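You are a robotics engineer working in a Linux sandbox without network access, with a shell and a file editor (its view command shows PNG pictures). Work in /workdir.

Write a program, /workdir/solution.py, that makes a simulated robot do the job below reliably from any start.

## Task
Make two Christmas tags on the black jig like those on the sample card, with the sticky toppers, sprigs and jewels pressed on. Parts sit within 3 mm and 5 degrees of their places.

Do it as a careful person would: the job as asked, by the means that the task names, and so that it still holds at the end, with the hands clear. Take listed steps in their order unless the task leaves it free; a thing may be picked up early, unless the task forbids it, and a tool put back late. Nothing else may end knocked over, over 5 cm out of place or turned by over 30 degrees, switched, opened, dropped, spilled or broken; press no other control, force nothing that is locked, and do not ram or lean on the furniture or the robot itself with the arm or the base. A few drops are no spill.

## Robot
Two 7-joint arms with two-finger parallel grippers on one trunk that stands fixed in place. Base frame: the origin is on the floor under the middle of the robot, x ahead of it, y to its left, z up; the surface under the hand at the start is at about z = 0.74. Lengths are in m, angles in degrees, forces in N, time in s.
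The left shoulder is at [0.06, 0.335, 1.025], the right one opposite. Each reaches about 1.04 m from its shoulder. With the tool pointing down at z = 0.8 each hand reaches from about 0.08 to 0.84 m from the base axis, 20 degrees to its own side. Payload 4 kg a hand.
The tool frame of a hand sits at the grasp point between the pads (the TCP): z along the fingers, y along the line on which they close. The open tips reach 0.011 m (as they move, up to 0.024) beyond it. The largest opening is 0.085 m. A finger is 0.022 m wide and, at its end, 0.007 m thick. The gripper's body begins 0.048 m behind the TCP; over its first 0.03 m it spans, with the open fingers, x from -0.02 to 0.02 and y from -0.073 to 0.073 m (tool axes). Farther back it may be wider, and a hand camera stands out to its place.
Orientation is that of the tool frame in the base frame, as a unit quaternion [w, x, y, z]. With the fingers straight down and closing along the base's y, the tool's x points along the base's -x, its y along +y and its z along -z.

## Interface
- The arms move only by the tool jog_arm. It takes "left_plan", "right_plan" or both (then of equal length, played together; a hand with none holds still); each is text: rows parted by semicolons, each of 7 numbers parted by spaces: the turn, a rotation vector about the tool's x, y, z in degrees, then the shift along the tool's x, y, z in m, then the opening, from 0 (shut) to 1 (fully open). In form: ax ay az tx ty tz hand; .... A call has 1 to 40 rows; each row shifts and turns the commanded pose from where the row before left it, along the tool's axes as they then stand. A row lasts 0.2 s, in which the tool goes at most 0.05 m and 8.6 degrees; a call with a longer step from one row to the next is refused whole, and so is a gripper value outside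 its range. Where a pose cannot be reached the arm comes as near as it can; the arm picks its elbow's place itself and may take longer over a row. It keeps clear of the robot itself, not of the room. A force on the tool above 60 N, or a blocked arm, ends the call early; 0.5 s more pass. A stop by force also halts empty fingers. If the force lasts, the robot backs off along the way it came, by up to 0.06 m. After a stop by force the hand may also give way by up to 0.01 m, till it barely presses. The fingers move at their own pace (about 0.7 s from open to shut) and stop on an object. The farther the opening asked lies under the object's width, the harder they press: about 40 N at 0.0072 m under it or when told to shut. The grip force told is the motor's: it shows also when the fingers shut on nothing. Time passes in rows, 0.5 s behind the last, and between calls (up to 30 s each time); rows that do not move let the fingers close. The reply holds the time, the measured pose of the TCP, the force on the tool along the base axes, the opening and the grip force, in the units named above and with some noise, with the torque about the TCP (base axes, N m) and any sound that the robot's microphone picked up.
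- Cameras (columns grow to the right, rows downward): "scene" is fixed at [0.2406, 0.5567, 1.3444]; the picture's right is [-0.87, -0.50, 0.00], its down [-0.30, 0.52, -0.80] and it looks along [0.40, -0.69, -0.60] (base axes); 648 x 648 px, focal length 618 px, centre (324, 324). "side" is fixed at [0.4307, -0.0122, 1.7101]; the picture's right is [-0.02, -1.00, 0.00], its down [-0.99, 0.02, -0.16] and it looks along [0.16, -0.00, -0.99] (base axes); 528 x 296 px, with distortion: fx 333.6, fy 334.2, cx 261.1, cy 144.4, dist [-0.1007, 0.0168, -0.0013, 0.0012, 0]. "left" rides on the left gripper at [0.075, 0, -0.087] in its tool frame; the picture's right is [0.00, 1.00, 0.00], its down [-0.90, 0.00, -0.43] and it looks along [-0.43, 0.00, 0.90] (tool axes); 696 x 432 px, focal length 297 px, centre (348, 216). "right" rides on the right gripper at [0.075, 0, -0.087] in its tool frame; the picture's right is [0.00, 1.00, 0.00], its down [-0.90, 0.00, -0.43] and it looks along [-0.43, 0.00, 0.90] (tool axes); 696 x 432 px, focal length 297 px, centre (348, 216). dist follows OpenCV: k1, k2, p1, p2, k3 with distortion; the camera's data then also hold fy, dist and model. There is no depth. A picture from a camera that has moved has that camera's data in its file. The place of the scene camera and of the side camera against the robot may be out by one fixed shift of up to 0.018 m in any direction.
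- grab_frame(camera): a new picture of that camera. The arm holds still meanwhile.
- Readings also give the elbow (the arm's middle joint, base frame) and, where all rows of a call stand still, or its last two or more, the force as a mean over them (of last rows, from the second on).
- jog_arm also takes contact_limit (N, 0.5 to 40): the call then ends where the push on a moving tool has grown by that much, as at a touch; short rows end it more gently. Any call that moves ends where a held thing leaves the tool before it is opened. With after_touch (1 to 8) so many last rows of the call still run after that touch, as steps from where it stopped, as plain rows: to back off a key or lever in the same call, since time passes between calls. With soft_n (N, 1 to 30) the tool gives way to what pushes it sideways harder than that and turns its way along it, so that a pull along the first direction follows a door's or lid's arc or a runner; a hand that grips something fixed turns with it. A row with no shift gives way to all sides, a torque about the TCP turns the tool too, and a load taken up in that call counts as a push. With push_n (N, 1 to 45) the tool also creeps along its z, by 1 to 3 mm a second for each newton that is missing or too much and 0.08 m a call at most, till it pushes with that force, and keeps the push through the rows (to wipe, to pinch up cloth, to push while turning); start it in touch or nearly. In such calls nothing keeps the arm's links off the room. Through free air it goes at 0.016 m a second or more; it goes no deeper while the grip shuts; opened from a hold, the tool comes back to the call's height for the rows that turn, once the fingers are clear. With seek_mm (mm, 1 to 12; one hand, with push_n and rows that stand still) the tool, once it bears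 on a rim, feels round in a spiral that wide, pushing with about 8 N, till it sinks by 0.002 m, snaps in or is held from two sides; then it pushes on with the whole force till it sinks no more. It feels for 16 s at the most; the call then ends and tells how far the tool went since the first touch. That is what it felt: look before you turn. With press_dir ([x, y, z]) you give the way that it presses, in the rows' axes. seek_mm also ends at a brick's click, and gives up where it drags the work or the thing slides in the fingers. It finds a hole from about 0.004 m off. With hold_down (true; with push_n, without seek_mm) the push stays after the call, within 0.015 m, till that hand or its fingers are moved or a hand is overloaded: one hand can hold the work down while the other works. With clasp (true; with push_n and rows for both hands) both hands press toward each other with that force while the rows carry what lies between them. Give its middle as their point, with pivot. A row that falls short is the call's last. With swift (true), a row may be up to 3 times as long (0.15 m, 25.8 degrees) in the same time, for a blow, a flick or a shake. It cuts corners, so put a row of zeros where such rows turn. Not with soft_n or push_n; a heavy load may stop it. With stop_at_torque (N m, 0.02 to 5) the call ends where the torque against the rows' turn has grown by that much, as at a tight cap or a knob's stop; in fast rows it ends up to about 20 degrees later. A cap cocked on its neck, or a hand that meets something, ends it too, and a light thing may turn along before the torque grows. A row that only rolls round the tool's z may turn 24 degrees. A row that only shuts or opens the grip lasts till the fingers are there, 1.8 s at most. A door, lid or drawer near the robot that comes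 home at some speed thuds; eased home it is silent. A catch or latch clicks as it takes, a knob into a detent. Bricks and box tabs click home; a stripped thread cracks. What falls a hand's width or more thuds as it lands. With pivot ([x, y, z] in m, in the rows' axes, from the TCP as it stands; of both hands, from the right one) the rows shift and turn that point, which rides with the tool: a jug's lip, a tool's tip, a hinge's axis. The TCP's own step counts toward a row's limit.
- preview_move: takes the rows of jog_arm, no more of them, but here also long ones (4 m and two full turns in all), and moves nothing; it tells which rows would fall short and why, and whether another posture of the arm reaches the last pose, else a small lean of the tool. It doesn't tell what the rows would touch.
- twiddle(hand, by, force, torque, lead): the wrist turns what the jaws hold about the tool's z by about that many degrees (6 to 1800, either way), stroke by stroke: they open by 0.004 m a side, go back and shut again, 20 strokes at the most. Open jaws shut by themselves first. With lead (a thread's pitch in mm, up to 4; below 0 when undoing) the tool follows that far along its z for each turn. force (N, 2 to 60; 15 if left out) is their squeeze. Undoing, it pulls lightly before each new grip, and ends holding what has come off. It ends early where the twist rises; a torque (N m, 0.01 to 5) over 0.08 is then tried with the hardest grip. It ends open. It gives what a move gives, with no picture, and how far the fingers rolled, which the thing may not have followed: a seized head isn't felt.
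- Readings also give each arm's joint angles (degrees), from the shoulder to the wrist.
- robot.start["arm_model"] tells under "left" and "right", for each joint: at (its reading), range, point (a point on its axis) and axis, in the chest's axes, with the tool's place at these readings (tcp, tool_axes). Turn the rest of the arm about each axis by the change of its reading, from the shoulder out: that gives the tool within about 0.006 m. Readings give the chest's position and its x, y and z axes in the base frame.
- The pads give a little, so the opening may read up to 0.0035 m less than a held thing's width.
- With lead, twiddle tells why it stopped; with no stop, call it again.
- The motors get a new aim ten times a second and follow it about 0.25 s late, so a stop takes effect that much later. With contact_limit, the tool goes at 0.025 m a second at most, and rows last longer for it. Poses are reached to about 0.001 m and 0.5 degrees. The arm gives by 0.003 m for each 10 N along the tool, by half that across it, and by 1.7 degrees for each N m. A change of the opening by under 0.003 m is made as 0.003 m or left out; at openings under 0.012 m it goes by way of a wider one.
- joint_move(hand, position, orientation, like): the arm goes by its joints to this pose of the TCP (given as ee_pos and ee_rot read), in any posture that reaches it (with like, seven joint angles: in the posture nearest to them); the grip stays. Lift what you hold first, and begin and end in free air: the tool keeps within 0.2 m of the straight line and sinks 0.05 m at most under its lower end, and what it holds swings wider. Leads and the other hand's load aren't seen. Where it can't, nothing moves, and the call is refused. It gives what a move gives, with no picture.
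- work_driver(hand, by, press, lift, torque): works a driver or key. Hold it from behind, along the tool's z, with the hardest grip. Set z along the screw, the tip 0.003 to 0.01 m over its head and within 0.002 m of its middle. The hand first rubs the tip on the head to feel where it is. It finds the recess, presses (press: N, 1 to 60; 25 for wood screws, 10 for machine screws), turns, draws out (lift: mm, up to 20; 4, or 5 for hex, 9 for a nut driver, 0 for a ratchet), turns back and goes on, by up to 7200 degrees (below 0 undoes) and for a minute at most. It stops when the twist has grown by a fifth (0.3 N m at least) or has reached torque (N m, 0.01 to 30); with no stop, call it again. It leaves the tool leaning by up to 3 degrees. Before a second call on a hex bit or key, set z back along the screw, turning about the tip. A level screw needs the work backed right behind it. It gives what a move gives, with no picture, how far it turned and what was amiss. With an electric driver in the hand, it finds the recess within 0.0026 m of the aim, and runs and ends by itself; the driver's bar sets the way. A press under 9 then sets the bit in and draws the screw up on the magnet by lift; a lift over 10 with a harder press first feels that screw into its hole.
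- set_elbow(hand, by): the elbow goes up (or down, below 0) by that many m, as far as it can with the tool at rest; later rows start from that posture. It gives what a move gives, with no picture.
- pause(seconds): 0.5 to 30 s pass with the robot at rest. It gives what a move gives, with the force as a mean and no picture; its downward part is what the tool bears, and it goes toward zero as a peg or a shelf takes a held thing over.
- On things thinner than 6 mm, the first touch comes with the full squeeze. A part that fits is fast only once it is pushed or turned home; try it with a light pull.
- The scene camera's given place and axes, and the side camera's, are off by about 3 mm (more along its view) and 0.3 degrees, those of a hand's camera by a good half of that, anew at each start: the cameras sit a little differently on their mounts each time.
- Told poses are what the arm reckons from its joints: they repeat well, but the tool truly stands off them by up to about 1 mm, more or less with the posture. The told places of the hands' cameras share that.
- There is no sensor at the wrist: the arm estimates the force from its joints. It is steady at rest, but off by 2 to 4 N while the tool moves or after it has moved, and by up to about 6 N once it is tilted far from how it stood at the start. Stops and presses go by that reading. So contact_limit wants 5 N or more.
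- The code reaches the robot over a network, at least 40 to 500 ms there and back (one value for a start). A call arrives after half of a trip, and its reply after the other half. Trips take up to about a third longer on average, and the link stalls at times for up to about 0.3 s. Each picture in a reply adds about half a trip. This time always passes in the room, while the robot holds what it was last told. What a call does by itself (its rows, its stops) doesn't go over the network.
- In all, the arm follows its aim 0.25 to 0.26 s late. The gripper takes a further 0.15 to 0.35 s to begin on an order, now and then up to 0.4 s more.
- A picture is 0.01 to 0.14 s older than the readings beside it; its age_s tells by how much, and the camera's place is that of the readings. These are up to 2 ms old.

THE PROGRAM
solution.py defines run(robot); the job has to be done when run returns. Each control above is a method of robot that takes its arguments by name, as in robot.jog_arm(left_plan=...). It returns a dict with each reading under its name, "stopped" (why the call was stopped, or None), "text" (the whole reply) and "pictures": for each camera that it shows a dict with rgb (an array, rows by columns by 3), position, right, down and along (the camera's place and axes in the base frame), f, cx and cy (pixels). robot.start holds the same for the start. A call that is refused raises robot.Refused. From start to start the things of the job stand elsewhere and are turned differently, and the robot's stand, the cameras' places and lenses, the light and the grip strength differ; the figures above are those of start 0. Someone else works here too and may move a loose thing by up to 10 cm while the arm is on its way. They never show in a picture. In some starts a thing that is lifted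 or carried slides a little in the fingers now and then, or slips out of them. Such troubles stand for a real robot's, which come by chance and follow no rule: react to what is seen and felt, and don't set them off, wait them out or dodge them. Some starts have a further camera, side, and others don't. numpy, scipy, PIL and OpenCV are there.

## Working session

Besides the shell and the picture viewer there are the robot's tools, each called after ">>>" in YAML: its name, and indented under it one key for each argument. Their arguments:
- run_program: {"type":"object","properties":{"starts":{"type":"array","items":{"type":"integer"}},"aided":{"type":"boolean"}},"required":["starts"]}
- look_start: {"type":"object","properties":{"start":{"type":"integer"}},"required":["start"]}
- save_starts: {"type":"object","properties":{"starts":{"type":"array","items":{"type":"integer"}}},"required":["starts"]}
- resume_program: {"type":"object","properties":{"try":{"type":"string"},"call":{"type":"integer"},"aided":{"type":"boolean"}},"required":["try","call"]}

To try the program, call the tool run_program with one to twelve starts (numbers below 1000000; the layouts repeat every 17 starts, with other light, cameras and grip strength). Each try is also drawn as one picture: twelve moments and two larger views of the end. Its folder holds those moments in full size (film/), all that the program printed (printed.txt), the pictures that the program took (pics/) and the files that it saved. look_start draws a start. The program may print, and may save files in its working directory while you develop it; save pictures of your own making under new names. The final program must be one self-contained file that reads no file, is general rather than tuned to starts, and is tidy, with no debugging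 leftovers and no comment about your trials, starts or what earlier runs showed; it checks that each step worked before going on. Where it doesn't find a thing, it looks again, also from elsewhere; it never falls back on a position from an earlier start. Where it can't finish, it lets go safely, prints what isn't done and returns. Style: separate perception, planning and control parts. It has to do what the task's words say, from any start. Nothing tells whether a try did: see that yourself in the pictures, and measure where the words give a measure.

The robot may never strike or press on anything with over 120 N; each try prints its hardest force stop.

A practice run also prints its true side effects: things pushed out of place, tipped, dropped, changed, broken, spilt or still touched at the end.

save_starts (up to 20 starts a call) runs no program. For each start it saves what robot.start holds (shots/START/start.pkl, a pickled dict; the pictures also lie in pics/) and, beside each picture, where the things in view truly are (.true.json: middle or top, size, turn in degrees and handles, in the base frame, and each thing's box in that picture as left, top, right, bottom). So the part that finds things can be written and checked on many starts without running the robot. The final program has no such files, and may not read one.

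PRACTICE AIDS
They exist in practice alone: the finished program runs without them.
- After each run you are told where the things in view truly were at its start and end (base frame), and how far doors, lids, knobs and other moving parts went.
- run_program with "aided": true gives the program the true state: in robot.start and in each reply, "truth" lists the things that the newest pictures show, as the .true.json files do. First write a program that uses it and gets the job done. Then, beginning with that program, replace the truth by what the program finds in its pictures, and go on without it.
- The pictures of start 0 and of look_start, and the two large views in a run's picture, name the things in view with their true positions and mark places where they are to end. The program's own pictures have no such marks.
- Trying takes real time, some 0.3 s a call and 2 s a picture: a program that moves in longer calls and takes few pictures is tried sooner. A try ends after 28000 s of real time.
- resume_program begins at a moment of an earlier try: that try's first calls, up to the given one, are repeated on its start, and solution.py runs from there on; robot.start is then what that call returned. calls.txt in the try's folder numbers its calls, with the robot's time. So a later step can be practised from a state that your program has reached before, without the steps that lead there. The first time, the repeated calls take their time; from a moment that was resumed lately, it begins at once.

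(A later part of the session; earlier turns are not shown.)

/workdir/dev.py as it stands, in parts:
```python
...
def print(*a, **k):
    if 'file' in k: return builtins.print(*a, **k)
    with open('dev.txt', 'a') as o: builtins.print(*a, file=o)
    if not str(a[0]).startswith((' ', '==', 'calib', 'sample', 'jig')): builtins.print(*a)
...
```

>>> run_program:
  starts: [66,67,68,69,70,72,73,78,79,81]

```text
start 66: the program ran to its end; ended at 884 s after 519 calls; force stops 0; side effects: none; picture: runs/092_start66/film.png
truly, at the start (base frame, m): thick rainbow tag middle [0.632, 0.286, 0.763], turned -96.0 degrees; white joy topper middle [0.48, 0.27, 0.765], turned -96.0 degrees; fir sprig middle [0.66, 0.211, 0.765], turned -96.0 degrees; berry sprig middle [0.605, 0.216, 0.765], turned -96.0 degrees; silver jewel middle [0.55, 0.222, 0.765], turned -96.0 degrees; thick burgundy tag middle [0.765, -0.155, 0.763], turned -84.0 degrees; gold joy topper middle [0.612, -0.138, 0.765], turned -84.0 degrees; gold jewel middle [0.792, -0.079, 0.765], turned -84.0 degrees; gold jewel middle [0.738, -0.085, 0.765], turned -84.0 degrees; gold jewel middle [0.683, -0.09, 0.765], turned -84.0 degrees; red album page middle [0.609, 0.43, 0.757], turned -90.0 degrees; gold album cover middle [0.695, 0.43, 0.757], turned -90.0 degrees; page rest middle [0.695, 0.43, 0.748], turned -90.0 degrees; rainbow trimmings board middle [0.564, 0.261, 0.751], turned -96.0 degrees; blue album page middle [0.781, 0.43, 0.757], turned -90.0 degrees; album back middle [0.655, 0.61, 0.751], turned -90.0 degrees
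truly, at the end (base frame, m): thick rainbow tag middle [0.625, 0.119, 0.757], turned -90.0 degrees; white joy topper middle [0.621, 0.119, 0.761], turned -90.0 degrees; fir sprig middle [0.656, 0.122, 0.76], turned -82.0 degrees; berry sprig middle [0.584, 0.128, 0.761], turned -90.0 degrees; silver jewel middle [0.594, 0.1, 0.761], turned 16.0 degrees; thick burgundy tag middle [0.624, 0.031, 0.757], turned -90.0 degrees; gold joy topper middle [0.62, 0.032, 0.76], turned -90.0 degrees; gold jewel middle [0.583, 0.037, 0.761], turned -93.0 degrees; gold jewel middle [0.594, 0.013, 0.761], turned -53.0 degrees; gold jewel middle [0.656, 0.045, 0.761], turned -91.0 degrees; red album page middle [0.609, 0.43, 0.757], turned -90.0 degrees; letter r block middle [0.595, -0.305, 0.752], turned -88.0 degrees; rainbow trimmings board middle [0.564, 0.261, 0.751], turned -96.0 degrees; letter s block middle [0.595, -0.24, 0.752], turned -85.0 degrees; type holder middle [0.655, -0.43, 0.748], turned -90.0 degrees; red wedge middle [0.675, -0.305, 0.75], turned -90.0 degrees
gold jewel on the burgundy tag: it is not in its place
gold jewel on the burgundy tag: it is not in its place
Both tags are made.

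start 67: the program ran to its end; ended at 1257 s after 734 calls; force stops 0; side effects: none; picture: runs/092_start67/film.png
truly, at the start (base frame, m): thick rainbow tag middle [0.714, 0.159, 0.763], turned -89.0 degrees; white joy topper middle [0.565, 0.124, 0.765], turned -89.0 degrees; fir sprig middle [0.75, 0.088, 0.765], turned -89.0 degrees; berry sprig middle [0.695, 0.086, 0.765], turned -89.0 degrees; silver jewel middle [0.64, 0.085, 0.765], turned -89.0 degrees; thick burgundy tag middle [0.721, -0.297, 0.763], turned -87.0 degrees; gold joy topper middle [0.569, -0.274, 0.765], turned -87.0 degrees; gold jewel middle [0.751, -0.223, 0.765], turned -87.0 degrees; gold jewel middle [0.697, -0.226, 0.765], turned -87.0 degrees; gold jewel middle [0.642, -0.229, 0.765], turned -87.0 degrees; rainbow trimmings board middle [0.65, 0.125, 0.751], turned -89.0 degrees; red album page middle [0.609, 0.28, 0.757], turned -90.0 degrees; gold album cover middle [0.695, 0.28, 0.757], turned -90.0 degrees; page rest middle [0.695, 0.28, 0.748], turned -90.0 degrees; burgundy trimmings board middle [0.654, -0.269, 0.751], turned -87.0 degrees; letter s block middle [0.595, -0.39, 0.752], turned -85.0 degrees
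truly, at the end (base frame, m): thick rainbow tag middle [0.624, -0.031, 0.757], turned -90.0 degrees; white joy topper middle [0.62, -0.032, 0.761], turned -89.0 degrees; fir sprig middle [0.656, -0.028, 0.761], turned -82.0 degrees; berry sprig middle [0.584, -0.022, 0.761], turned -92.0 degrees; silver jewel middle [0.593, -0.05, 0.761], turned 55.0 degrees; thick burgundy tag middle [0.624, -0.117, 0.757], turned -90.0 degrees; gold joy topper middle [0.621, -0.117, 0.761], turned -89.0 degrees; gold jewel middle [0.596, -0.135, 0.761], turned -89.0 degrees; gold jewel middle [0.584, -0.111, 0.761], turned -89.0 degrees; gold jewel middle [0.655, -0.103, 0.761], turned -88.0 degrees; letter s block middle [0.595, -0.39, 0.752], turned -85.0 degrees; letter r block middle [0.595, -0.455, 0.752], turned -88.0 degrees; red album page middle [0.609, 0.28, 0.757], turned -90.0 degrees; letter x block middle [0.675, -0.39, 0.752], turned -93.0 degrees; album back middle [0.655, 0.46, 0.751], turned -90.0 degrees; burgundy trimmings board middle [0.654, -0.27, 0.751], turned -87.0 degrees
fir sprig on the rainbow tag: it is not in its place
fir sprig on the rainbow tag: it is not in its place
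berry sprig on the rainbow tag: it clung to the fingers
fir sprig on the rainbow tag: it clung to the fingers
fir sprig on the rainbow tag: it clung to the fingers
Both tags are made.

start 68: the program ran to its end; ended at 963 s after 557 calls; force stops 0; side effects: none; picture: runs/092_start68/film.png
truly, at the start (base frame, m): thick rainbow tag middle [0.722, 0.191, 0.763], turned -91.0 degrees; white joy topper middle [0.571, 0.161, 0.765], turned -91.0 degrees; fir sprig middle [0.755, 0.119, 0.765], turned -91.0 degrees; berry sprig middle [0.7, 0.119, 0.765], turned -91.0 degrees; silver jewel middle [0.645, 0.12, 0.765], turned -91.0 degrees; thick burgundy tag middle [0.695, -0.261, 0.763], turned -98.0 degrees; gold joy topper middle [0.552, -0.208, 0.765], turned -98.0 degrees; gold jewel middle [0.74, -0.194, 0.765], turned -98.0 degrees; gold jewel middle [0.686, -0.186, 0.765], turned -98.0 degrees; gold jewel middle [0.631, -0.179, 0.765], turned -98.0 degrees; letter s block middle [0.545, -0.34, 0.752], turned -85.0 degrees; red album page middle [0.559, 0.33, 0.757], turned -90.0 degrees; rainbow trimmings board middle [0.656, 0.16, 0.751], turned -91.0 degrees; burgundy trimmings board middle [0.636, -0.22, 0.751], turned -98.0 degrees; letter x block middle [0.625, -0.34, 0.752], turned -93.0 degrees; gold album cover middle [0.645, 0.33, 0.757], turned -90.0 degrees
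truly, at the end (base frame, m): thick rainbow tag middle [0.574, 0.019, 0.757], turned -90.0 degrees; white joy topper middle [0.57, 0.019, 0.761], turned -90.0 degrees; fir sprig middle [0.605, 0.021, 0.76], turned -82.0 degrees; berry sprig middle [0.533, 0.027, 0.761], turned -90.0 degrees; silver jewel middle [0.542, 0.0, 0.761], turned 18.0 degrees; thick burgundy tag middle [0.574, -0.069, 0.757], turned -90.0 degrees; gold joy topper middle [0.571, -0.069, 0.761], turned -90.0 degrees; gold jewel middle [0.546, -0.086, 0.761], turned -89.0 degrees; gold jewel middle [0.605, -0.054, 0.761], turned -88.0 degrees; gold jewel middle [0.533, -0.062, 0.761], turned -88.0 degrees; letter r block middle [0.545, -0.405, 0.752], turned -88.0 degrees; letter s block middle [0.545, -0.34, 0.752], turned -85.0 degrees; red album page middle [0.559, 0.33, 0.757], turned -90.0 degrees; red wedge middle [0.625, -0.405, 0.75], turned -90.0 degrees; letter x block middle [0.625, -0.34, 0.752], turned -93.0 degrees; gold album cover middle [0.645, 0.33, 0.757], turned -90.0 degrees
fir sprig on the rainbow tag: it clung to the fingers
fir sprig on the rainbow tag: it clung to the fingers
Both tags are made.

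start 69: the program ran to its end; ended at 1558 s after 745 calls; force stops 0; side effects: none; picture: runs/092_start69/film.png
truly, at the start (base frame, m): thick rainbow tag middle [0.689, 0.243, 0.763], turned -90.0 degrees; white joy topper middle [0.539, 0.209, 0.765], turned -90.0 degrees; fir sprig middle [0.724, 0.171, 0.765], turned -90.0 degrees; berry sprig middle [0.669, 0.17, 0.765], turned -90.0 degrees; silver jewel middle [0.614, 0.169, 0.765], turned -90.0 degrees; thick burgundy tag middle [0.719, -0.195, 0.763], turned -81.0 degrees; gold joy topper middle [0.566, -0.187, 0.765], turned -81.0 degrees; gold jewel middle [0.741, -0.118, 0.765], turned -81.0 degrees; gold jewel middle [0.687, -0.127, 0.765], turned -81.0 degrees; gold jewel middle [0.633, -0.136, 0.765], turned -81.0 degrees; burgundy trimmings board middle [0.649, -0.174, 0.751], turned -81.0 degrees; letter s block middle [0.595, -0.29, 0.752], turned -85.0 degrees; letter x block middle [0.675, -0.29, 0.752], turned -93.0 degrees; letter r block middle [0.595, -0.355, 0.752], turned -88.0 degrees; red wedge middle [0.675, -0.355, 0.75], turned -90.0 degrees; letter e block middle [0.755, -0.29, 0.752], turned -95.0 degrees
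truly, at the end (base frame, m): thick rainbow tag middle [0.624, 0.068, 0.757], turned -91.0 degrees; white joy topper middle [0.621, 0.067, 0.76], turned -90.0 degrees; fir sprig middle [0.655, 0.071, 0.76], turned -83.0 degrees; berry sprig middle [0.583, 0.078, 0.761], turned -91.0 degrees; silver jewel middle [0.592, 0.049, 0.761], turned 19.0 degrees; thick burgundy tag middle [0.624, -0.018, 0.757], turned -89.0 degrees; gold joy topper middle [0.62, -0.018, 0.761], turned -89.0 degrees; gold jewel middle [0.597, -0.036, 0.761], turned 12.0 degrees; gold jewel middle [0.583, -0.013, 0.761], turned -89.0 degrees; gold jewel middle [0.656, -0.002, 0.761], turned -88.0 degrees; letter r block middle [0.595, -0.355, 0.752], turned -88.0 degrees; red album page middle [0.609, 0.38, 0.757], turned -90.0 degrees; letter s block middle [0.595, -0.29, 0.752], turned -85.0 degrees; red wedge middle [0.675, -0.355, 0.75], turned -90.0 degrees; type holder middle [0.655, -0.48, 0.748], turned -90.0 degrees; gold album cover middle [0.695, 0.38, 0.757], turned -90.0 degrees
gold topper on the burgundy tag: it slipped from the fingers
gold topper on the burgundy tag: it slipped from the fingers
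gold topper on the burgundy tag: it is not in its place
gold topper on the burgundy tag: it slipped from the fingers
gold topper on the burgundy tag: it slipped from the fingers
gold jewel on the burgundy tag: it slipped from the fingers
gold jewel on the burgundy tag: it had to be set straight first
gold jewel on the burgundy tag: it is not in its place
Both tags are made.

start 70: the program ran to its end; ended at 825 s after 496 calls; force stops 0; side effects: none; picture: runs/092_start70/film.png
truly, at the start (base frame, m): thick rainbow tag middle [0.664, 0.131, 0.763], turned -98.0 degrees; white joy topper middle [0.51, 0.121, 0.765], turned -98.0 degrees; fir sprig middle [0.688, 0.055, 0.765], turned -98.0 degrees; berry sprig middle [0.633, 0.062, 0.765], turned -98.0 degrees; silver jewel middle [0.579, 0.07, 0.765], turned -98.0 degrees; thick burgundy tag middle [0.717, -0.294, 0.763], turned -89.0 degrees; gold joy topper middle [0.567, -0.263, 0.765], turned -89.0 degrees; gold jewel middle [0.751, -0.221, 0.765], turned -89.0 degrees; gold jewel middle [0.696, -0.221, 0.765], turned -89.0 degrees; gold jewel middle [0.641, -0.222, 0.765], turned -89.0 degrees; rainbow trimmings board middle [0.595, 0.108, 0.751], turned -98.0 degrees; letter s block middle [0.545, -0.39, 0.752], turned -85.0 degrees; burgundy trimmings board middle [0.652, -0.262, 0.751], turned -89.0 degrees; red album page middle [0.559, 0.28, 0.757], turned -90.0 degrees; letter x block middle [0.625, -0.39, 0.752], turned -93.0 degrees; letter r block middle [0.545, -0.455, 0.752], turned -88.0 degrees
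truly, at the end (base frame, m): thick rainbow tag middle [0.574, -0.031, 0.757], turned -91.0 degrees; white joy topper middle [0.572, -0.032, 0.76], turned -90.0 degrees; fir sprig middle [0.605, -0.029, 0.76], turned -82.0 degrees; berry sprig middle [0.534, -0.022, 0.76], turned -90.0 degrees; silver jewel middle [0.542, -0.05, 0.761], turned 18.0 degrees; thick burgundy tag middle [0.574, -0.118, 0.757], turned -90.0 degrees; gold joy topper middle [0.571, -0.118, 0.76], turned -90.0 degrees; gold jewel middle [0.607, -0.104, 0.761], turned -98.0 degrees; gold jewel middle [0.546, -0.136, 0.761], turned -89.0 degrees; gold jewel middle [0.533, -0.113, 0.761], turned -89.0 degrees; letter s block middle [0.545, -0.39, 0.752], turned -85.0 degrees; letter r block middle [0.545, -0.455, 0.752], turned -88.0 degrees; letter x block middle [0.625, -0.39, 0.752], turned -93.0 degrees; album back middle [0.605, 0.46, 0.751], turned -90.0 degrees; red wedge middle [0.625, -0.455, 0.75], turned -90.0 degrees; gold album cover middle [0.645, 0.28, 0.757], turned -90.0 degrees
gold jewel on the burgundy tag: it clung to the fingers
gold jewel on the burgundy tag: it pushed the fingers apart
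Both tags are made.

start 72: the program ran to its end; ended at 912 s after 435 calls; force stops 0; side effects: none; picture: runs/092_start72/film.png
truly, at the start (base frame, m): thick rainbow tag middle [0.675, 0.081, 0.763], turned -93.0 degrees; white joy topper middle [0.523, 0.055, 0.765], turned -93.0 degrees; fir sprig middle [0.706, 0.008, 0.765], turned -93.0 degrees; berry sprig middle [0.652, 0.01, 0.765], turned -93.0 degrees; silver jewel middle [0.597, 0.012, 0.765], turned -93.0 degrees; thick burgundy tag middle [0.615, -0.358, 0.763], turned -101.0 degrees; gold joy topper middle [0.475, -0.296, 0.765], turned -101.0 degrees; gold jewel middle [0.664, -0.293, 0.765], turned -101.0 degrees; gold jewel middle [0.61, -0.282, 0.765], turned -101.0 degrees; gold jewel middle [0.556, -0.271, 0.765], turned -101.0 degrees; burgundy trimmings board middle [0.558, -0.313, 0.751], turned -101.0 degrees; red album page middle [0.559, 0.23, 0.757], turned -90.0 degrees; letter s block middle [0.545, -0.44, 0.752], turned -85.0 degrees; rainbow trimmings board middle [0.608, 0.051, 0.751], turned -93.0 degrees; letter x block middle [0.625, -0.44, 0.752], turned -93.0 degrees; gold album cover middle [0.645, 0.23, 0.757], turned -90.0 degrees
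truly, at the end (base frame, m): thick rainbow tag middle [0.574, -0.081, 0.757], turned -90.0 degrees; white joy topper middle [0.57, -0.081, 0.76], turned -90.0 degrees; fir sprig middle [0.605, -0.078, 0.76], turned -82.0 degrees; berry sprig middle [0.533, -0.073, 0.76], turned -90.0 degrees; silver jewel middle [0.543, -0.101, 0.761], turned -124.0 degrees; thick burgundy tag middle [0.575, -0.168, 0.757], turned -89.0 degrees; gold joy topper middle [0.572, -0.168, 0.76], turned -89.0 degrees; gold jewel middle [0.533, -0.162, 0.761], turned -89.0 degrees; gold jewel middle [0.546, -0.186, 0.761], turned -89.0 degrees; gold jewel middle [0.606, -0.152, 0.761], turned -88.0 degrees; letter s block middle [0.545, -0.44, 0.752], turned -85.0 degrees; burgundy trimmings board middle [0.558, -0.313, 0.751], turned -102.0 degrees; letter r block middle [0.545, -0.505, 0.752], turned -88.0 degrees; red album page middle [0.559, 0.23, 0.757], turned -90.0 degrees; album back middle [0.605, 0.41, 0.751], turned -90.0 degrees; letter x block middle [0.625, -0.44, 0.752], turned -93.0 degrees
Both tags are made.

start 73: the program ran to its end; ended at 867 s after 471 calls; force stops 0; side effects: none; picture: runs/092_start73/film.png
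truly, at the start (base frame, m): thick rainbow tag middle [0.59, 0.241, 0.763], turned -84.0 degrees; white joy topper middle [0.444, 0.192, 0.765], turned -84.0 degrees; fir sprig middle [0.632, 0.173, 0.765], turned -84.0 degrees; berry sprig middle [0.578, 0.166, 0.765], turned -84.0 degrees; silver jewel middle [0.523, 0.16, 0.765], turned -84.0 degrees; thick burgundy tag middle [0.613, -0.202, 0.763], turned -85.0 degrees; gold joy topper middle [0.461, -0.182, 0.765], turned -85.0 degrees; gold jewel middle [0.641, -0.126, 0.765], turned -85.0 degrees; gold jewel middle [0.586, -0.131, 0.765], turned -85.0 degrees; gold jewel middle [0.532, -0.136, 0.765], turned -85.0 degrees; burgundy trimmings board middle [0.545, -0.175, 0.751], turned -85.0 degrees; letter s block middle [0.495, -0.29, 0.752], turned -85.0 degrees; letter x block middle [0.575, -0.29, 0.752], turned -93.0 degrees; rainbow trimmings board middle [0.529, 0.201, 0.751], turned -84.0 degrees; letter e block middle [0.655, -0.29, 0.752], turned -95.0 degrees; red album page middle [0.509, 0.38, 0.757], turned -90.0 degrees
truly, at the end (base frame, m): thick rainbow tag middle [0.524, 0.069, 0.757], turned -90.0 degrees; white joy topper middle [0.52, 0.068, 0.76], turned -90.0 degrees; fir sprig middle [0.555, 0.072, 0.76], turned -82.0 degrees; berry sprig middle [0.484, 0.078, 0.761], turned -90.0 degrees; silver jewel middle [0.493, 0.05, 0.761], turned 54.0 degrees; thick burgundy tag middle [0.524, -0.019, 0.757], turned -90.0 degrees; gold joy topper middle [0.521, -0.019, 0.76], turned -90.0 degrees; gold jewel middle [0.496, -0.036, 0.761], turned -89.0 degrees; gold jewel middle [0.483, -0.012, 0.761], turned -89.0 degrees; gold jewel middle [0.556, -0.004, 0.761], turned -89.0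 degrees; red album page middle [0.509, 0.38, 0.757], turned -90.0 degrees; letter r block middle [0.495, -0.355, 0.752], turned -88.0 degrees; letter s block middle [0.495, -0.29, 0.752], turned -85.0 degrees; red wedge middle [0.575, -0.355, 0.75], turned -90.0 degrees; gold album cover middle [0.595, 0.38, 0.757], turned -90.0 degrees; type holder middle [0.555, -0.48, 0.748], turned -90.0 degrees
fir sprig on the rainbow tag: it slipped from the fingers
Both tags are made.

start 78: the program ran to its end; ended at 849 s after 521 calls; force stops 0; side effects: none; picture: runs/092_start78/film.png
truly, at the start (base frame, m): thick rainbow tag middle [0.739, 0.29, 0.763], turned -90.0 degrees; white joy topper middle [0.589, 0.258, 0.765], turned -90.0 degrees; fir sprig middle [0.774, 0.218, 0.765], turned -90.0 degrees; berry sprig middle [0.719, 0.217, 0.765], turned -90.0 degrees; silver jewel middle [0.664, 0.217, 0.765], turned -90.0 degrees; thick burgundy tag middle [0.713, -0.172, 0.763], turned -99.0 degrees; gold joy topper middle [0.57, -0.117, 0.765], turned -99.0 degrees; gold jewel middle [0.759, -0.105, 0.765], turned -99.0 degrees; gold jewel middle [0.705, -0.097, 0.765], turned -99.0 degrees; gold jewel middle [0.65, -0.088, 0.765], turned -99.0 degrees; letter s block middle [0.545, -0.24, 0.752], turned -85.0 degrees; letter x block middle [0.625, -0.24, 0.752], turned -93.0 degrees; letter r block middle [0.545, -0.305, 0.752], turned -88.0 degrees; burgundy trimmings board middle [0.654, -0.129, 0.751], turned -99.0 degrees; red wedge middle [0.625, -0.305, 0.75], turned -90.0 degrees; letter e block middle [0.705, -0.24, 0.752], turned -95.0 degrees
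truly, at the end (base frame, m): thick rainbow tag middle [0.574, 0.119, 0.757], turned -90.0 degrees; white joy topper middle [0.57, 0.119, 0.761], turned -90.0 degrees; fir sprig middle [0.606, 0.121, 0.76], turned -81.0 degrees; berry sprig middle [0.533, 0.128, 0.76], turned -90.0 degrees; silver jewel middle [0.542, 0.1, 0.761], turned 19.0 degrees; thick burgundy tag middle [0.574, 0.032, 0.757], turned -89.0 degrees; gold joy topper middle [0.57, 0.032, 0.761], turned -89.0 degrees; gold jewel middle [0.605, 0.047, 0.761], turned -88.0 degrees; gold jewel middle [0.546, 0.014, 0.761], turned -88.0 degrees; gold jewel middle [0.533, 0.038, 0.761], turned -88.0 degrees; red album page middle [0.559, 0.43, 0.757], turned -90.0 degrees; letter r block middle [0.545, -0.305, 0.752], turned -88.0 degrees; letter s block middle [0.545, -0.24, 0.752], turned -85.0 degrees; type holder middle [0.605, -0.43, 0.748], turned -90.0 degrees; red wedge middle [0.625, -0.305, 0.75], turned -90.0 degrees; gold album cover middle [0.645, 0.43, 0.757], turned -90.0 degrees
gold topper on the burgundy tag: it clung to the fingers
Both tags are made.

start 79: the program ran to its end; ended at 927 s after 475 calls; force stops 0; side effects: none; picture: runs/092_start79/film.png
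truly, at the start (base frame, m): thick rainbow tag middle [0.561, 0.198, 0.763], turned -81.0 degrees; white joy topper middle [0.418, 0.142, 0.765], turned -81.0 degrees; fir sprig middle [0.607, 0.133, 0.765], turned -81.0 degrees; berry sprig middle [0.552, 0.123, 0.765], turned -81.0 degrees; silver jewel middle [0.498, 0.114, 0.765], turned -81.0 degrees; thick burgundy tag middle [0.659, -0.264, 0.763], turned -88.0 degrees; gold joy topper middle [0.508, -0.237, 0.765], turned -88.0 degrees; gold jewel middle [0.691, -0.19, 0.765], turned -88.0 degrees; gold jewel middle [0.636, -0.192, 0.765], turned -88.0 degrees; gold jewel middle [0.581, -0.194, 0.765], turned -88.0 degrees; rainbow trimmings board middle [0.502, 0.155, 0.751], turned -81.0 degrees; red album page middle [0.509, 0.33, 0.757], turned -90.0 degrees; gold album cover middle [0.595, 0.33, 0.757], turned -90.0 degrees; page rest middle [0.595, 0.33, 0.748], turned -90.0 degrees; blue album page middle [0.681, 0.33, 0.757], turned -90.0 degrees; letter s block middle [0.495, -0.34, 0.752], turned -85.0 degrees
truly, at the end (base frame, m): thick rainbow tag middle [0.524, 0.019, 0.757], turned -90.0 degrees; white joy topper middle [0.522, 0.02, 0.76], turned -90.0 degrees; fir sprig middle [0.555, 0.022, 0.761], turned -82.0 degrees; berry sprig middle [0.483, 0.027, 0.76], turned -89.0 degrees; silver jewel middle [0.493, 0.0, 0.761], turned 53.0 degrees; thick burgundy tag middle [0.524, -0.068, 0.757], turned -89.0 degrees; gold joy topper middle [0.521, -0.068, 0.761], turned -90.0 degrees; gold jewel middle [0.483, -0.062, 0.761], turned -89.0 degrees; gold jewel middle [0.495, -0.085, 0.761], turned -88.0 degrees; gold jewel middle [0.555, -0.053, 0.761], turned -88.0 degrees; letter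 r block middle [0.495, -0.405, 0.752], turned -88.0 degrees; letter s block middle [0.495, -0.34, 0.752], turned -85.0 degrees; red album page middle [0.509, 0.33, 0.757], turned -90.0 degrees; red wedge middle [0.575, -0.405, 0.75], turned -90.0 degrees; letter x block middle [0.575, -0.34, 0.752], turned -93.0 degrees; page rest middle [0.595, 0.33, 0.748], turned -90.0 degrees
fir sprig on the rainbow tag: it is not in its place
Both tags are made.

start 81: the program ran to its end; ended at 979 s after 499 calls; force stops 0; side effects: none; picture: runs/092_start81/film.png
truly, at the start (base frame, m): thick rainbow tag middle [0.748, 0.143, 0.763], turned -92.0 degrees; white joy topper middle [0.597, 0.115, 0.765], turned -92.0 degrees; fir sprig middle [0.781, 0.07, 0.765], turned -92.0 degrees; berry sprig middle [0.726, 0.071, 0.765], turned -92.0 degrees; silver jewel middle [0.671, 0.073, 0.765], turned -92.0 degrees; thick burgundy tag middle [0.707, -0.313, 0.763], turned -92.0 degrees; gold joy topper middle [0.558, -0.274, 0.765], turned -92.0 degrees; gold jewel middle [0.744, -0.241, 0.765], turned -92.0 degrees; gold jewel middle [0.689, -0.239, 0.765], turned -92.0 degrees; gold jewel middle [0.634, -0.237, 0.765], turned -92.0 degrees; red album page middle [0.659, 0.28, 0.757], turned -90.0 degrees; rainbow trimmings board middle [0.682, 0.112, 0.751], turned -92.0 degrees; burgundy trimmings board middle [0.643, -0.277, 0.751], turned -92.0 degrees; letter s block middle [0.645, -0.39, 0.752], turned -85.0 degrees; gold album cover middle [0.745, 0.28, 0.757], turned -90.0 degrees; page rest middle [0.745, 0.28, 0.748], turned -90.0 degrees
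truly, at the end (base frame, m): thick rainbow tag middle [0.674, -0.031, 0.757], turned -90.0 degrees; white joy topper middle [0.671, -0.032, 0.76], turned -90.0 degrees; fir sprig middle [0.705, -0.028, 0.761], turned -83.0 degrees; berry sprig middle [0.633, -0.022, 0.76], turned -89.0 degrees; silver jewel middle [0.643, -0.05, 0.761], turned 19.0 degrees; thick burgundy tag middle [0.674, -0.119, 0.757], turned -90.0 degrees; gold joy topper middle [0.67, -0.119, 0.76], turned -91.0 degrees; gold jewel middle [0.705, -0.105, 0.761], turned -89.0 degrees; gold jewel middle [0.646, -0.135, 0.761], turned -89.0 degrees; gold jewel middle [0.633, -0.113, 0.761], turned -89.0 degrees; letter s block middle [0.645, -0.39, 0.752], turned -85.0 degrees; letter r block middle [0.645, -0.455, 0.752], turned -88.0 degrees; burgundy trimmings board middle [0.643, -0.279, 0.751], turned -92.0 degrees; red album page middle [0.659, 0.28, 0.757], turned -90.0 degrees; album back middle [0.705, 0.46, 0.751], turned -90.0 degrees; letter x block middle [0.725, -0.39, 0.752], turned -93.0 degrees
white topper on the rainbow tag: it clung to the fingers
gold jewel on the burgundy tag: it pushed the fingers apart
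Both tags are made.
```

```bash
cd /workdir && ls runs/092_start66 runs/092_start66/film && cat > tmp/chk92.py <<'EOF'
import numpy as np
D={
66:"625 119 -90;621 119 -90;656 122 -82;584 128 -90;594 100 16;624 31 -90;620 32 -90;583 37 -93;594 13 -53;656 45 -91",
67:"624 -31 -90;620 -32 -89;656 -28 -82;584 -22 -92;593 -50 55;624 -117 -90;621 -117 -89;596 -135 -89;584 -111 -89;655 -103 -88",
68:"574 19 -90;570 19 -90;605 21 -82;533 27 -90;542 0 18;574 -69 -90;571 -69 -90;546 -86 -89;605 -54 -88;533 -62 -88",
69:"624 68 -91;621 67 -90;655 71 -83;583 78 -91;592 49 19;624 -18 -89;620 -18 -89;597 -36 12;583 -13 -89;656 -2 -88",
70:"574 -31 -91;572 -32 -90;605 -29 -82;534 -22 -90;542 -50 18;574 -118 -90;571 -118 -90;607 -104 -98;546 -136 -89;533 -113 -89",
72:"574 -81 -90;570 -81 -90;605 -78 -82;533 -73 -90;543 -101 -124;575 -168 -89;572 -168 -89;533 -162 -89;546 -186 -89;606 -152 -88",
73:"524 69 -90;520 68 -90;555 72 -82;484 78 -90;493 50 54;524 -19 -90;521 -19 -90;496 -36 -89;483 -12 -89;556 -4 -89",
78:"574 119 -90;570 119 -90;606 121 -81;533 128 -90;542 100 19;574 32 -89;570 32 -89;605 47 -88;546 14 -88;533 38 -88",
79:"524 19 -90;522 20 -90;555 22 -82;483 27 -89;493 0 53;524 -68 -89;521 -68 -90;483 -62 -89;495 -85 -88;555 -53 -88",
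81:"674 -31 -90;671 -32 -90;705 -28 -83;633 -22 -89;643 -50 19;674 -119 -90;670 -119 -91;705 -105 -89;646 -135 -89;633 -113 -89"}
R=[(-4.2,0,0),(30.7,3.2,8.2),(-40.8,8.3,0),(-30.8,-18,0)]
G=[(31.2,14.1),(-29,-17.2),(-40.9,6.1)]
def rel(t,p):
    a=np.radians(t[2]+90);d=p[:2]-t[:2]
    return np.array([np.cos(a)*d[0]+np.sin(a)*d[1],-np.sin(a)*d[0]+np.cos(a)*d[1],p[2]-t[2]])
for s,v in D.items():
    P=np.array([[float(x) for x in r.split()] for r in v.split(';')])
    e=[rel(P[0],P[1+i])-R[i] for i in range(4)]+[rel(P[5],P[6])-(-4.2,.3,0)]
    for j in (7,8,9):
        r=rel(P[5],P[j]); e.append(min((r-(*g,0) for g in G),key=lambda q:np.hypot(*q[:2])))
    e=np.array(e); jew=[3,5,6,7]; e[jew,2]=(e[jew,2]+18)%36-18
    print(s,'mm',np.hypot(e[:,0],e[:,1]).round(1),'deg',e[:,2].round(0))
EOF
./py tmp/chk92.py
```

```text
runs/092_start66:
calls.txt
film
film.png
pics
printed.txt
solution.py

runs/092_start66/film:
00_0s.png
01_49s.png
02_87s.png
03_113s.png
04_158s.png
05_207s.png
06_277s.png
07_360s.png
08_455s.png
09_564s.png
10_740s.png
11_884s.png
66 mm [0.2 0.4 0.7 1.  0.7 0.1 1.3 0.8] deg [ 0. -0.  0. -2.  0. -3.  1. -1.]
67 mm [1.  1.3 1.1 1.  1.2 1.3 0.9 0.2] deg [ 1. -0. -2.  1.  1.  1.  1.  2.]
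68 mm [0.2 1.2 0.4 1.6 1.2 1.  0.9 0.9] deg [ 0. -0.  0.  0.  0.  1.  2.  2.]
69 mm [1.6 0.4 1.  1.8 0.3 1.7 0.4 1.7] deg [ 1. -0.  0.  2.  0. -7.  0.  1.]
70 mm [2.4 0.7 0.6 1.8 1.2 1.8 1.3 1.1] deg [ 1.  1.  1.  1.  0. -8.  1.  1.]
72 mm [0.2 0.4 0.4 2.  1.2 1.2 0.4 1.4] deg [ 0. -0.  0.  2.  0.  0.  0.  1.]
73 mm [1.  0.4 1.1 1.  1.2 1.  0.9 1.2] deg [ 0. -0.  0.  0.  0.  1.  1.  1.]
78 mm [0.2 1.8 0.7 1.6 0.3 0.4 0.8 0.6] deg [0. 1. 0. 1. 0. 1. 1. 1.]
79 mm [2.4 0.4 0.4 1.  1.2 0.6 0.8 0.4] deg [ 0. -0.  1. -1. -1.  0.  1.  1.]
81 mm [1.6 0.4 0.7 1.  0.4 0.2 1.6 0.1] deg [ 0. -1.  1.  1. -1.  1.  1.  1.]
```

View /workdir/runs/092_start69/film.png

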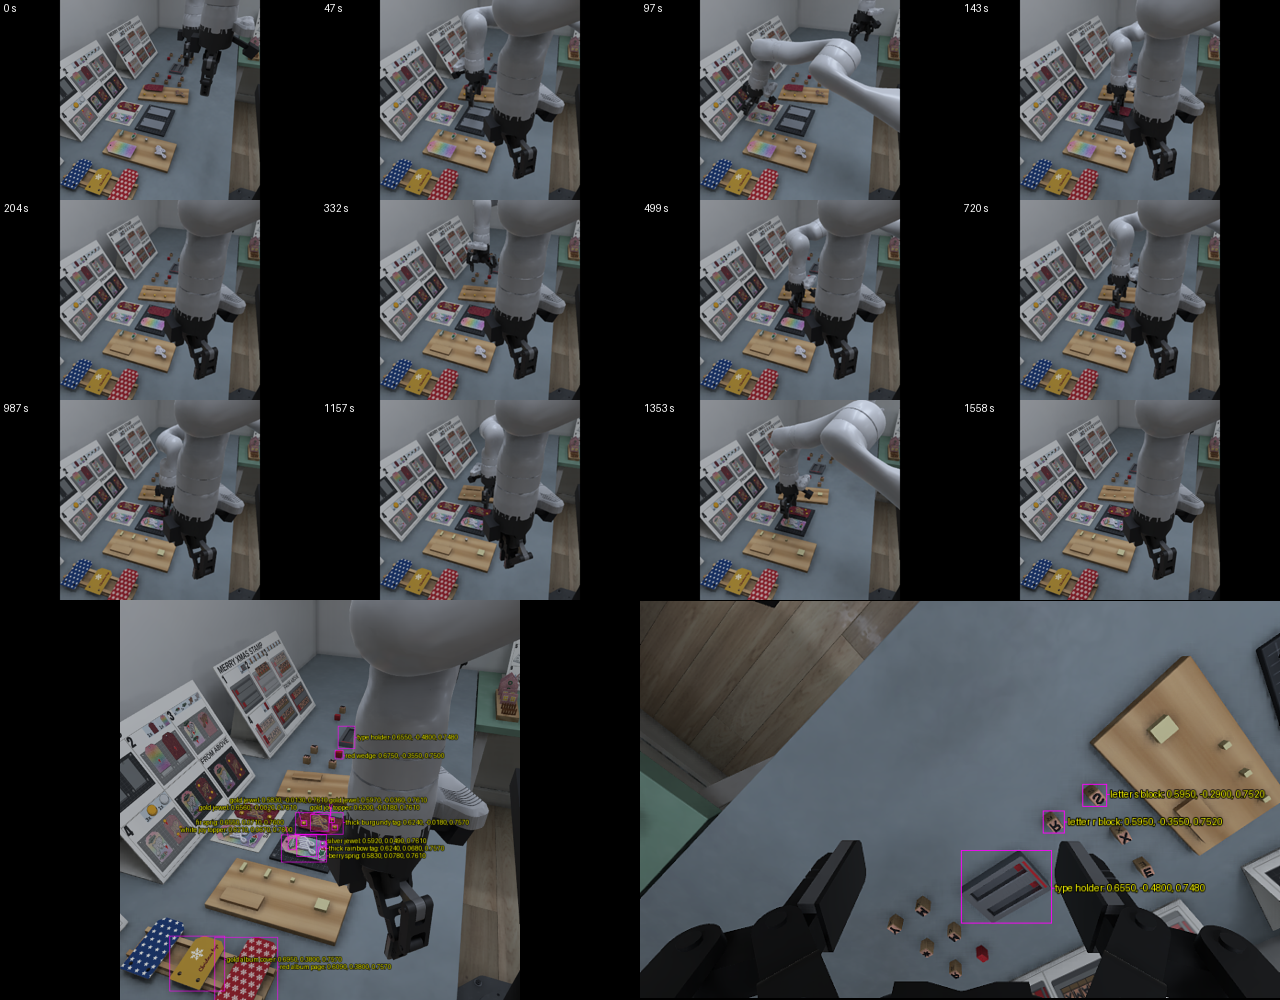

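```bash
cd /workdir && cp solution.py tmp/solution_v13.py && cat dev.py && ls runs/092_start69/pics | tail -30 && tail -5 runs/092_start69/calls.txt | cut -c1-200
```

```text
# ======== development logging (not part of the final program) ========
import pickle, builtins, time as _time
def print(*a, **k):
    if 'file' in k: return builtins.print(*a, **k)
    with open('dev.txt', 'a') as o: builtins.print(*a, file=o)
    if not str(a[0]).startswith((' ', '==', 'calib', 'sample', 'jig')): builtins.print(*a)
def _f(p): return None if p is None else '(%.1f %.1f %.1f %.1f)' % (*(np.array(p[:3]) * 1e3), np.degrees(wrap(p[3])))
_STATE = {'n': 0, 'truth': None, 'tag': '', 'calls': 0, 'arms': {}}
_NAMES = {'berry sprig': 'berry', 'fir sprig': 'fir sprig', 'white topper': 'white joy', 'gold topper': 'gold joy', 'silver jewel': 'silver jewel', 'gold jewel': 'gold jewel', 'rainbow tag': 'thick rainbow', 'burgundy tag': 'thick burgundy'}
def _true(shape, pose):
    c = [t for t in _STATE['truth'] or [] if _NAMES.get(shape.name, '#') in t['name']]
    return min(c, key=lambda t: apart(t['centre'], pose)) if c else None
def _truth(shape, pose):
    t = _true(shape, pose)
    return 'TRUE %d %d z%d yaw %d tilt %s' % (round(t['centre'][0]*1e3), round(t['centre'][1]*1e3), round(t['foot_top_z'][0]*1e3), t['yaw'] + 90, t['tilt']) if t else ''
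class _Robot:
    def __init__(s, r): s._r = r; s.start = r.start; s.Refused = r.Refused
    def __getattr__(s, k):
        f = getattr(s._r, k)
        def g(**a):
            r = f(**a)
            _STATE['calls'] += 1
            h = 'left' if 'left_plan' in a or a.get('hand') == 'left' else 'right'
            if k in ('jog_arm', 'joint_move'):
                rows = a.get(h + '_plan', '').split(';')
                tot = np.array([[float(x) for x in row.split()] for row in rows]).sum(0)[3:6] * 1e3 if k == 'jog_arm' else np.zeros(3)
                with open('log.txt', 'a') as o: print(_STATE['calls'], r['clock'], h, len(rows), 'G' if 'contact_limit' in a else '-', tot.round(1).tolist(), r[h + '_ee_pos'], 'F', r[h + '_wrist_force'], 'w', r[h + '_grip_width'], r[h + '_grip_force'], (r['stopped'] or '')[:90], file=o)
            if k == 'grab_frame': _STATE['truth'] = r.get('truth')
            elif k == 'preview_move':
                if 'fall short' in r['text']: print('      preview:', r['text'][:160].replace('\n', ' '))
            elif r.get('stopped') and 'as much as was asked' not in r['stopped']: print('      STOP call %d t=%s' % (_STATE['calls'], r['clock']), r[h + '_ee_pos'], r['stopped'][:100])
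            return r
        return g
def _wrap(cls, name, after):
    f = getattr(cls, name)
    def g(self, *a, **k):
        r = f(self, *a, **k); after(self, r, *a, **k); return r
    setattr(cls, name, g)
def _look2(self):
    picture = dict(self.robot.grab_frame(camera=self.name)["pictures"][self.name])
    picture["position"] = np.array(picture["position"]) - self.height_error * UP
    import inspect as _i
    who = [f.function for f in _i.stack()[1:5] if f.function not in ('look_from', '<listcomp>')][0]
    _STATE['n'] += 1
    small = dict(picture); small['rgb'] = cv2.imencode('.png', picture['rgb'])[1]
    pickle.dump(dict(picture=small, tool=self.tool, width=self.width, mount=self.mount_error, gains=self.gains, truth=_STATE['truth'], who=who, task=_STATE['tag'], side=self.side, call=_STATE['calls']), open('v%03d_%s.pkl' % (_STATE['n'], who), 'wb'))
    return View(picture, self.tool, self.width, self.mount_error, self.gains)
Arm.look = _look2
_wrap(Job, 'find_fixture', lambda s, r, sh, sp: print(sh.name, _f(r)))
_wrap(Job, 'calibrate', lambda s, r, a: print('calib', a.name, 'h %.1f' % (a.height_error * 1e3), 'mount', (a.mount_error * 1e3).round(1), 'gains', a.gains.round(2), 'jig', _f(s.jig), 't', a.reading['clock']))
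_wrap(Job, 'read_sample', lambda s, r, t: print('sample v%d' % _STATE['n'], ' '.join('%s(%.1f %.1f %.1f)' % (k.part.shape.name[:6], *k.place[:2] * 1e3, np.degrees(k.place[3])) for k in s.tasks if k.base and k.base.part is t)))
_wrap(Job, 'approach', lambda s, r, a, t, v, g: print('   approach v%d' % _STATE['n'], _f(g), '->', r and '%s grip %s pitch %.0f spin %.0f off %.1f gap %.1f' % (_f(r[0]), _f(r[1].grip.pose), np.degrees(r[1].grip.pitch), np.degrees(r[1].spin), np.hypot(*r[1].offset[:2]) * 1e3, r[1].gap * 1e3), _truth(t.part.shape, g)))
_wrap(Arm, 'grasp', lambda s, r, w, l=0: print('   grasp', r, 'call', _STATE['calls'], 'want %.1f got %.1f force %s' % (w * 1e3, s.width * 1e3, s.reading[s.name + '_grip_force']), 'at', _f(s.pose)))
_wrap(Job, 'examine', lambda s, r, a, t, g: print('   examine v%d' % _STATE['n'], _f(g), '->', r and '%s %s grip %s pitch %.0f clear %.1f w %.1f gap %.1f %s' % (type(r[1]).__name__, _f(r[0]), _f(r[1].grip.pose), np.degrees(r[1].grip.pitch), r[1].grip.clearance * 1e3, r[1].grip.width * 1e3, r[1].gap * 1e3, 'FLIP' * bool(getattr(r[1], 'turn_over', 0)))))
_loc = locate
def locate(shape, views, middle, allowed):
    p = _loc(shape, views, middle, allowed)
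    print('      locate v%d' % _STATE['n'], type(shape).__name__, p is not None and '%s tilt %.0f %.0f q %s side %s' % (_f(p), *np.degrees(p[4:]), ' '.join('%.2f' % shape.quality(v, p) for v in views), shape.shows_this_side(views, p)), _truth(shape, middle))
    return p
_VAR = {}
_bd = Arm.bear_down
def _bd2(self, z, force):
    f0, c0 = np.array(self.reading[self.name + '_wrist_force']), _STATE['calls']; _bd(self, z, force)
    print('   press F', (np.array(self.reading[self.name + '_wrist_force']) - f0).round(1), 'calls', _STATE['calls'] - c0, 'dz %.1f' % ((self.pose[2] - z) * 1e3), _f(self.pose), 'pitch %.0f w %.1f' % (np.degrees(self.pitch), self.width * 1e3), 'call', _STATE['calls'])
Arm.bear_down = _bd2
_sf, _ca, _SH = share_followed, came_along, []
def share_followed(*a):
    _SH.append(_sf(*a)); return _SH[-1]
def came_along(shape, pose, tag, a, b):
    _SH.clear(); r = _ca(shape, pose, tag, a, b); t = _true(shape, pose)
    stuck = t and (t['foot_top_z'][0] > .7595 or t['tilt'] > 2)
    print(('%s CLING' % shape.name if r or stuck else '   ') + ' followed v%d %s' % (_STATE['n'], ','.join('%.2f' % x for x in _SH)), _truth(shape, pose))
    return r
_wrap(Job, 'seize', lambda s, r, a, t, p, plan: print('   seized clear %.1f pitch %.0f' % (plan.grip.clearance * 1e3, np.degrees(plan.grip.pitch))))
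_wrap(Job, 'inspect', lambda s, r, t: print('   inspect', r, 'call', _STATE['calls']) if not r else None)
_track, _tri, _held = track, triangulate, track_held
def track(shape, view, guess, **k):
    p, q = _track(shape, view, guess, **k)
    extra = ' freez %.1f' % ((refine(shape, [view], p, 0.4 * MM, free_height=True)[2] - p[2]) * 1e3) if isinstance(shape, Tinted) else ''
    print('      track v%d' % _STATE['n'], shape.name, 'rel', _f(relative(guess, p)), 'abs', _f(p), 'q %.2f' % q + extra, _truth(shape, p))
    return p, q
def track_held(shape, view, gripped, yaw, floor):
    p, q = _held(shape, view, gripped, yaw, floor)
    print('      held v%d' % _STATE['n'], 'slide', _f(relative(np.r_[gripped[:3], yaw], p + [0, 0, 0, yaw - gripped[3]])), 'abs', _f(p), 'q %.2f' % q, _truth(shape, p))
    return p, q
def triangulate(shape, s):
    p = _tri(shape, s); print('      tri', _f(p), 'q', ['%.2f' % shape.quality(v, p) for v, _ in s]); return p
_feel = Arm.feel_down
def _feel2(self, z, **k):
    r = _feel(self, z, **k)
    if r: print('      touch (to %.1f)' % (z * 1e3), _f(self.pose), self.reading[self.name + '_wrist_force'])
    return r
Arm.feel_down = _feel2
_co = Job.advance
def _co2(self, task):
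    _STATE['tag'] = str(task); print('==', task, 'PRESS' if task.laid else 'LAY', task.failures, _f(self.target(task)), 't', max(a.reading['clock'] for a in self.arms.values()), 'cpu %.0f' % _time.process_time(), 'call', _STATE['calls']); _co(self, task)
Job.advance = _co2
def run(robot):
    job = Job(_Robot(robot)); job.run()
    pickle.dump([(str(t), t.place, t.pose) for t in job.tasks], open('tasks.pkl', 'wb'))
    print('END t', max(a.reading['clock'] for a in job.arms.values()), 'cpu %.0f' % _time.process_time(), 'call', _STATE['calls'])
    if robot.start.get('truth') is not None: final_check(job)
def final_check(job):
    """Measure the placed parts against the sample's true layout, then stand each tag on edge."""
    robot, arms = job.robot._r, job.arms
    SAMPLE = {'gold joy': [(-4.2, .3, -1.2)], 'gold jewel': [(31.2, 14.1, 0), (-29, -17.2, 0), (-40.9, 6.1, 0)], 'white joy': [(-4.2, 0, 0)], 'berry': [(-40.8, 8.3, 0)], 'fir sprig': [(30.7, 3.2, 8.2)], 'silver jewel': [(-30.8, -18, 0)]}
    Arm.feel_down = _feel
    for task in job.tasks:
        if task.base or not task.done: continue
        side = job.side_of(task.pose); arm = job.arm(side); pose = task.pose
        def state():
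            ts = robot.grab_frame(camera=arm.name)['truth']
            tag = min((t for t in ts if 'thick' in t['name']), key=lambda t: np.linalg.norm(np.array(t['centre']) - arm.tool[0]))
            return tag, [t for t in ts if any(k in t['name'] for k in SAMPLE) and np.linalg.norm(np.array(t['centre']) - tag['centre']) < .05]
        tcp = np.r_[pose[:2], .756 - .005 + tip_reach(.058), pose[3]]
        arm.travel(tcp + [0, 0, .04, 0], .066); tag, before = state()
        tp = lambda t: np.r_[t['centre'], np.radians(t['yaw'] + 90)]
        out = []
        for t in before:
            r = relative(tp(tag), tp(t)); key = [k for k in SAMPLE if k in t['name']][0]
            w = min(SAMPLE[key], key=lambda w: apart(w, r * 1e3))
            out.append('%s %.1f%s%s' % (key[:6], apart(w, r * 1e3), '' if 'jewel' in key else '/%.0f' % (np.degrees(r[3]) - w[2]), ' TILT%d' % t['tilt'] if t['tilt'] > 1 else ''))
        print('FINAL', tag['name'], 'z', tag['foot_top_z'], ', '.join(out))
        arm.feel_down(tcp[2], step=.003); arm.settle(tcp, .0007); arm.grasp(.058)
        local = lambda t: (np.array(t['centre']) - arm.tool[0]) @ arm.tool[1]
        mine = [k for k in job.tasks if k.base is task and k.pose is not None]
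        was = [local(min(before, key=lambda t: apart(t['centre'], k.pose))) - local(tag) for k in mine]
        try:
            arm.move((tcp + [0, 0, .02, 0], 0), step=.004)
            arm.move((np.array([.55, side * .2, .95, 0]), 0), step=.02)
            arm.move((np.array([.62, side * .2, .95, 0]), np.radians(80)), step=.02)
            arm.reading = robot.pause(seconds=1); tag, after = state()
            print('BONDS tilt', tag['tilt'], ', '.join('%s %s' % (k.part.shape.name[:6], 'ok' if any(np.linalg.norm(local(t) - local(tag) - w) < .004 for t in after) else 'LOST') for k, w in zip(mine, was)))
            arm.move((np.array([.55, side * .2, .95, 0]), 0), step=.02)
            arm.move((np.array([.40, side * .15, .80, 0]), 0), step=.02); arm.feel_down(.75, step=.002); arm.release()
        except Trouble as e: print('BONDS test broke off:', e); arm.release()
        arm.park()
755_right.json
755_right.png
758_right.json
758_right.png
760_right.json
760_right.png
763_right.json
763_right.png
766_right.json
766_right.png
771_right.json
771_right.png
773_right.json
773_right.png
775_right.json
775_right.png
778_right.json
778_right.png
780_right.json
780_right.png
783_right.json
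783_right.png
791_right.json
791_right.png
793_right.json
793_right.png
795_right.json
795_right.png
798_right.json
798_right.png
741 1550.2 s grab_frame
742 1551.9 s jog_arm
743 1553.1 s jog_arm
744 1553.3 s grab_frame
745 1558.0 s jog_arm
```

```bash
cd /workdir && grep -n "symmetry" src/*.py && sed -n '/^class Jewel/,/^class [A-Z]/p' src/c_models.py | head -120
```

```text
src/c_models.py:13:    symmetry = 1
src/c_models.py:184:    symmetry = 10
src/c_models.py:480:    if shape.symmetry == 1:
src/c_models.py:504:    count = int(swing * shape.radius / step) if shape.symmetry == 1 else 0
src/c_models.py:581:    for tilt in TILTS[:len(TILTS) if shape.symmetry == 1 else 1] if starts else []:
src/c_models.py:593:        for pose, _ in search(shape, view, middle, radius, count=count + shape.symmetry):
src/d_planning.py:189:    for (yaw, middle, shifts), spin in itertools.product(part.holds, range(part.shape.symmetry)):
src/d_planning.py:190:        spun = source + [0, 0, 0, 2 * np.pi * spin / part.shape.symmetry]
src/f_job.py:364:        if raised and task.part.shape.symmetry == 1 and task.left_at is None:
class Jewel(Edged):
    """A round faceted stone, known by its colour and by the rim of its crown."""
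    symmetry = 10
    least_seen = 0.45
    map_step = 0.6 * MM
    height_doubt = 6.5 * MM
    RADIUS, WALL, HEIGHT = 6.0 * MM, 3.3 * MM, 6.5 * MM
    profile = np.array([(RADIUS, 0), (RADIUS, WALL), (4.6 * MM, 5.3 * MM), (2.85 * MM, HEIGHT)])
    facet_damping = 0.5

    def __init__(self, name, colour, colour_range):
        drawing = Drawing(8)
        drawing.stroke(colour, 2 * self.RADIUS / MM, [(0, 0)])
        super().__init__(name, drawing, self.HEIGHT, circle_edges((0, 0), self.RADIUS, self.WALL, 64))
        self.tint, self.colour_range = chroma(np.array(colour, float)), colour_range
        self.foot = np.zeros((1, 3))
        self.crown = np.vstack([circle_edges((0, 0), r * MM, 5 * MM, 8 * r)[:, :3] for r in (1, 2, 3, 4)])

    def _off_colour(self, rgb):
        return np.linalg.norm(chroma(rgb) - self.tint, axis=-1)

    def _has_colour(self, rgb):
        """From 0 to 1."""
        return 1 / (1 + (self._off_colour(rgb) / self.colour_range) ** 4)

    def _colour_share(self, view, pose):
        rgb, seen = view.read(spread(pose, self.crown))
        return weighted_mean(self._has_colour(rgb), seen)[0]

    def _rim(self, view, poses):
        """Points along the outline that the stone has from this camera."""
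        places = np.atleast_2d(poses)[:, None, :3]
        ray = places[0, 0] - view.origin
        spans = self.profile[:, 0] - np.outer(self.normals @ ray / ray[2], self.profile[:, 1])
        radius, z = self.profile[np.argmax(spans, axis=1)].T
        return places + radius[:, None] * self.normals + z[:, None] * UP

    def edge(self, inner, outer):
        """Facets differ in brightness alone, so edges within the stone's colour count for little."""
        within = self.facet_damping * self._has_colour(outer)
        return colour_contrast(inner, outer) * self._has_colour(inner) * (1 - within)

    def _strength(self, view, poses, width, shift=0.0):
        return self._across(view, self._rim(view, poses) + shift * self.normals, width * self.normals)

    def likeness(self, rgb, seen, yaws):
        """How well the stone's colour fills a disc, and how it stands out on its weaker sides."""
        def shifted(offset):
            return cv2.warpAffine(rgb, np.c_[np.eye(2), -offset[::-1] / self.map_step], seen.shape[::-1])

        inner, outer = self.RADIUS - 2.4 * MM, self.RADIUS + 2.4 * MM
        ring = np.sort([self.edge(shifted(normal * inner), shifted(normal * outer))
                        for normal in self.edges[::4, 3:5]], axis=0)
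        disc = self.drawing.render(self.map_step)[1].astype(np.float32)
        coloured = cv2.filter2D(self._has_colour(rgb) * seen, -1, disc / disc.sum())
        return 4 * ring[:10].mean(axis=0) * np.minimum(coloured / 0.6, 1), np.full(seen.shape, yaws[len(yaws) // 2])

    def _beside_rim(self, view, pose, *shifts):
        """Colours at these distances (mm) outside the rim, and which directions are in sight."""
        rgb, seen = view.read(self._rim(view, pose) + MM * np.array(shifts)[:, None, None] * self.normals)
        return rgb[:, None], seen[:2].all(axis=0)[None]

    def quality(self, view, pose):
        """High where it has the stone's colour, and that colour ends all round."""
        (inner, outer), seen = self._beside_rim(view, pose, -2, 2.2)
        ends = weighted_mean(self._off_colour(outer) > self._off_colour(inner) + 0.04, seen)[0]
        runs_on = weighted_mean(self._has_colour(outer) > 0.5, seen)[0]
        return float((ends * min(seen.mean() / self.least_seen, 1)) ** 2 * np.interp(runs_on, [0.2, 0.45], [1, 0])
                     * min(self._colour_share(view, pose) / 0.45, 1))

    def facets(self, view, pose):
        """From 0 to 1: whether the brightness varies every way. On a flat mirror it does so across one edge at most."""
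        points, rgb, _ = view.from_above(pose, self.RADIUS, pose[2] + 6 * MM, 0.5 * MM)
        slopes = np.dstack(np.gradient(ndimage.gaussian_filter(np.log(rgb.sum(axis=-1) + 30), 0.7)))
        slopes = slopes[np.linalg.norm(points[..., :2] - pose[:2], axis=-1) < 4 * MM]
        variation = np.linalg.eigvalsh(slopes.T @ slopes / len(slopes))[0]
        return variation / (variation + 0.018 ** 2)

    def shows_this_side(self, views, pose):
        return min(self.facets(view, pose) for view in views) > 0.5


class HeldJewel(Jewel):
class JewelBack(Jewel):
    """The flat, shiny back of a stone."""
    profile = np.array([(Jewel.RADIUS, Jewel.HEIGHT)])
    facet_damping = 0.0

    def shows_this_side(self, views, pose):
        return not super().shows_this_side(views, pose)


class Mirror(Jewel):
```

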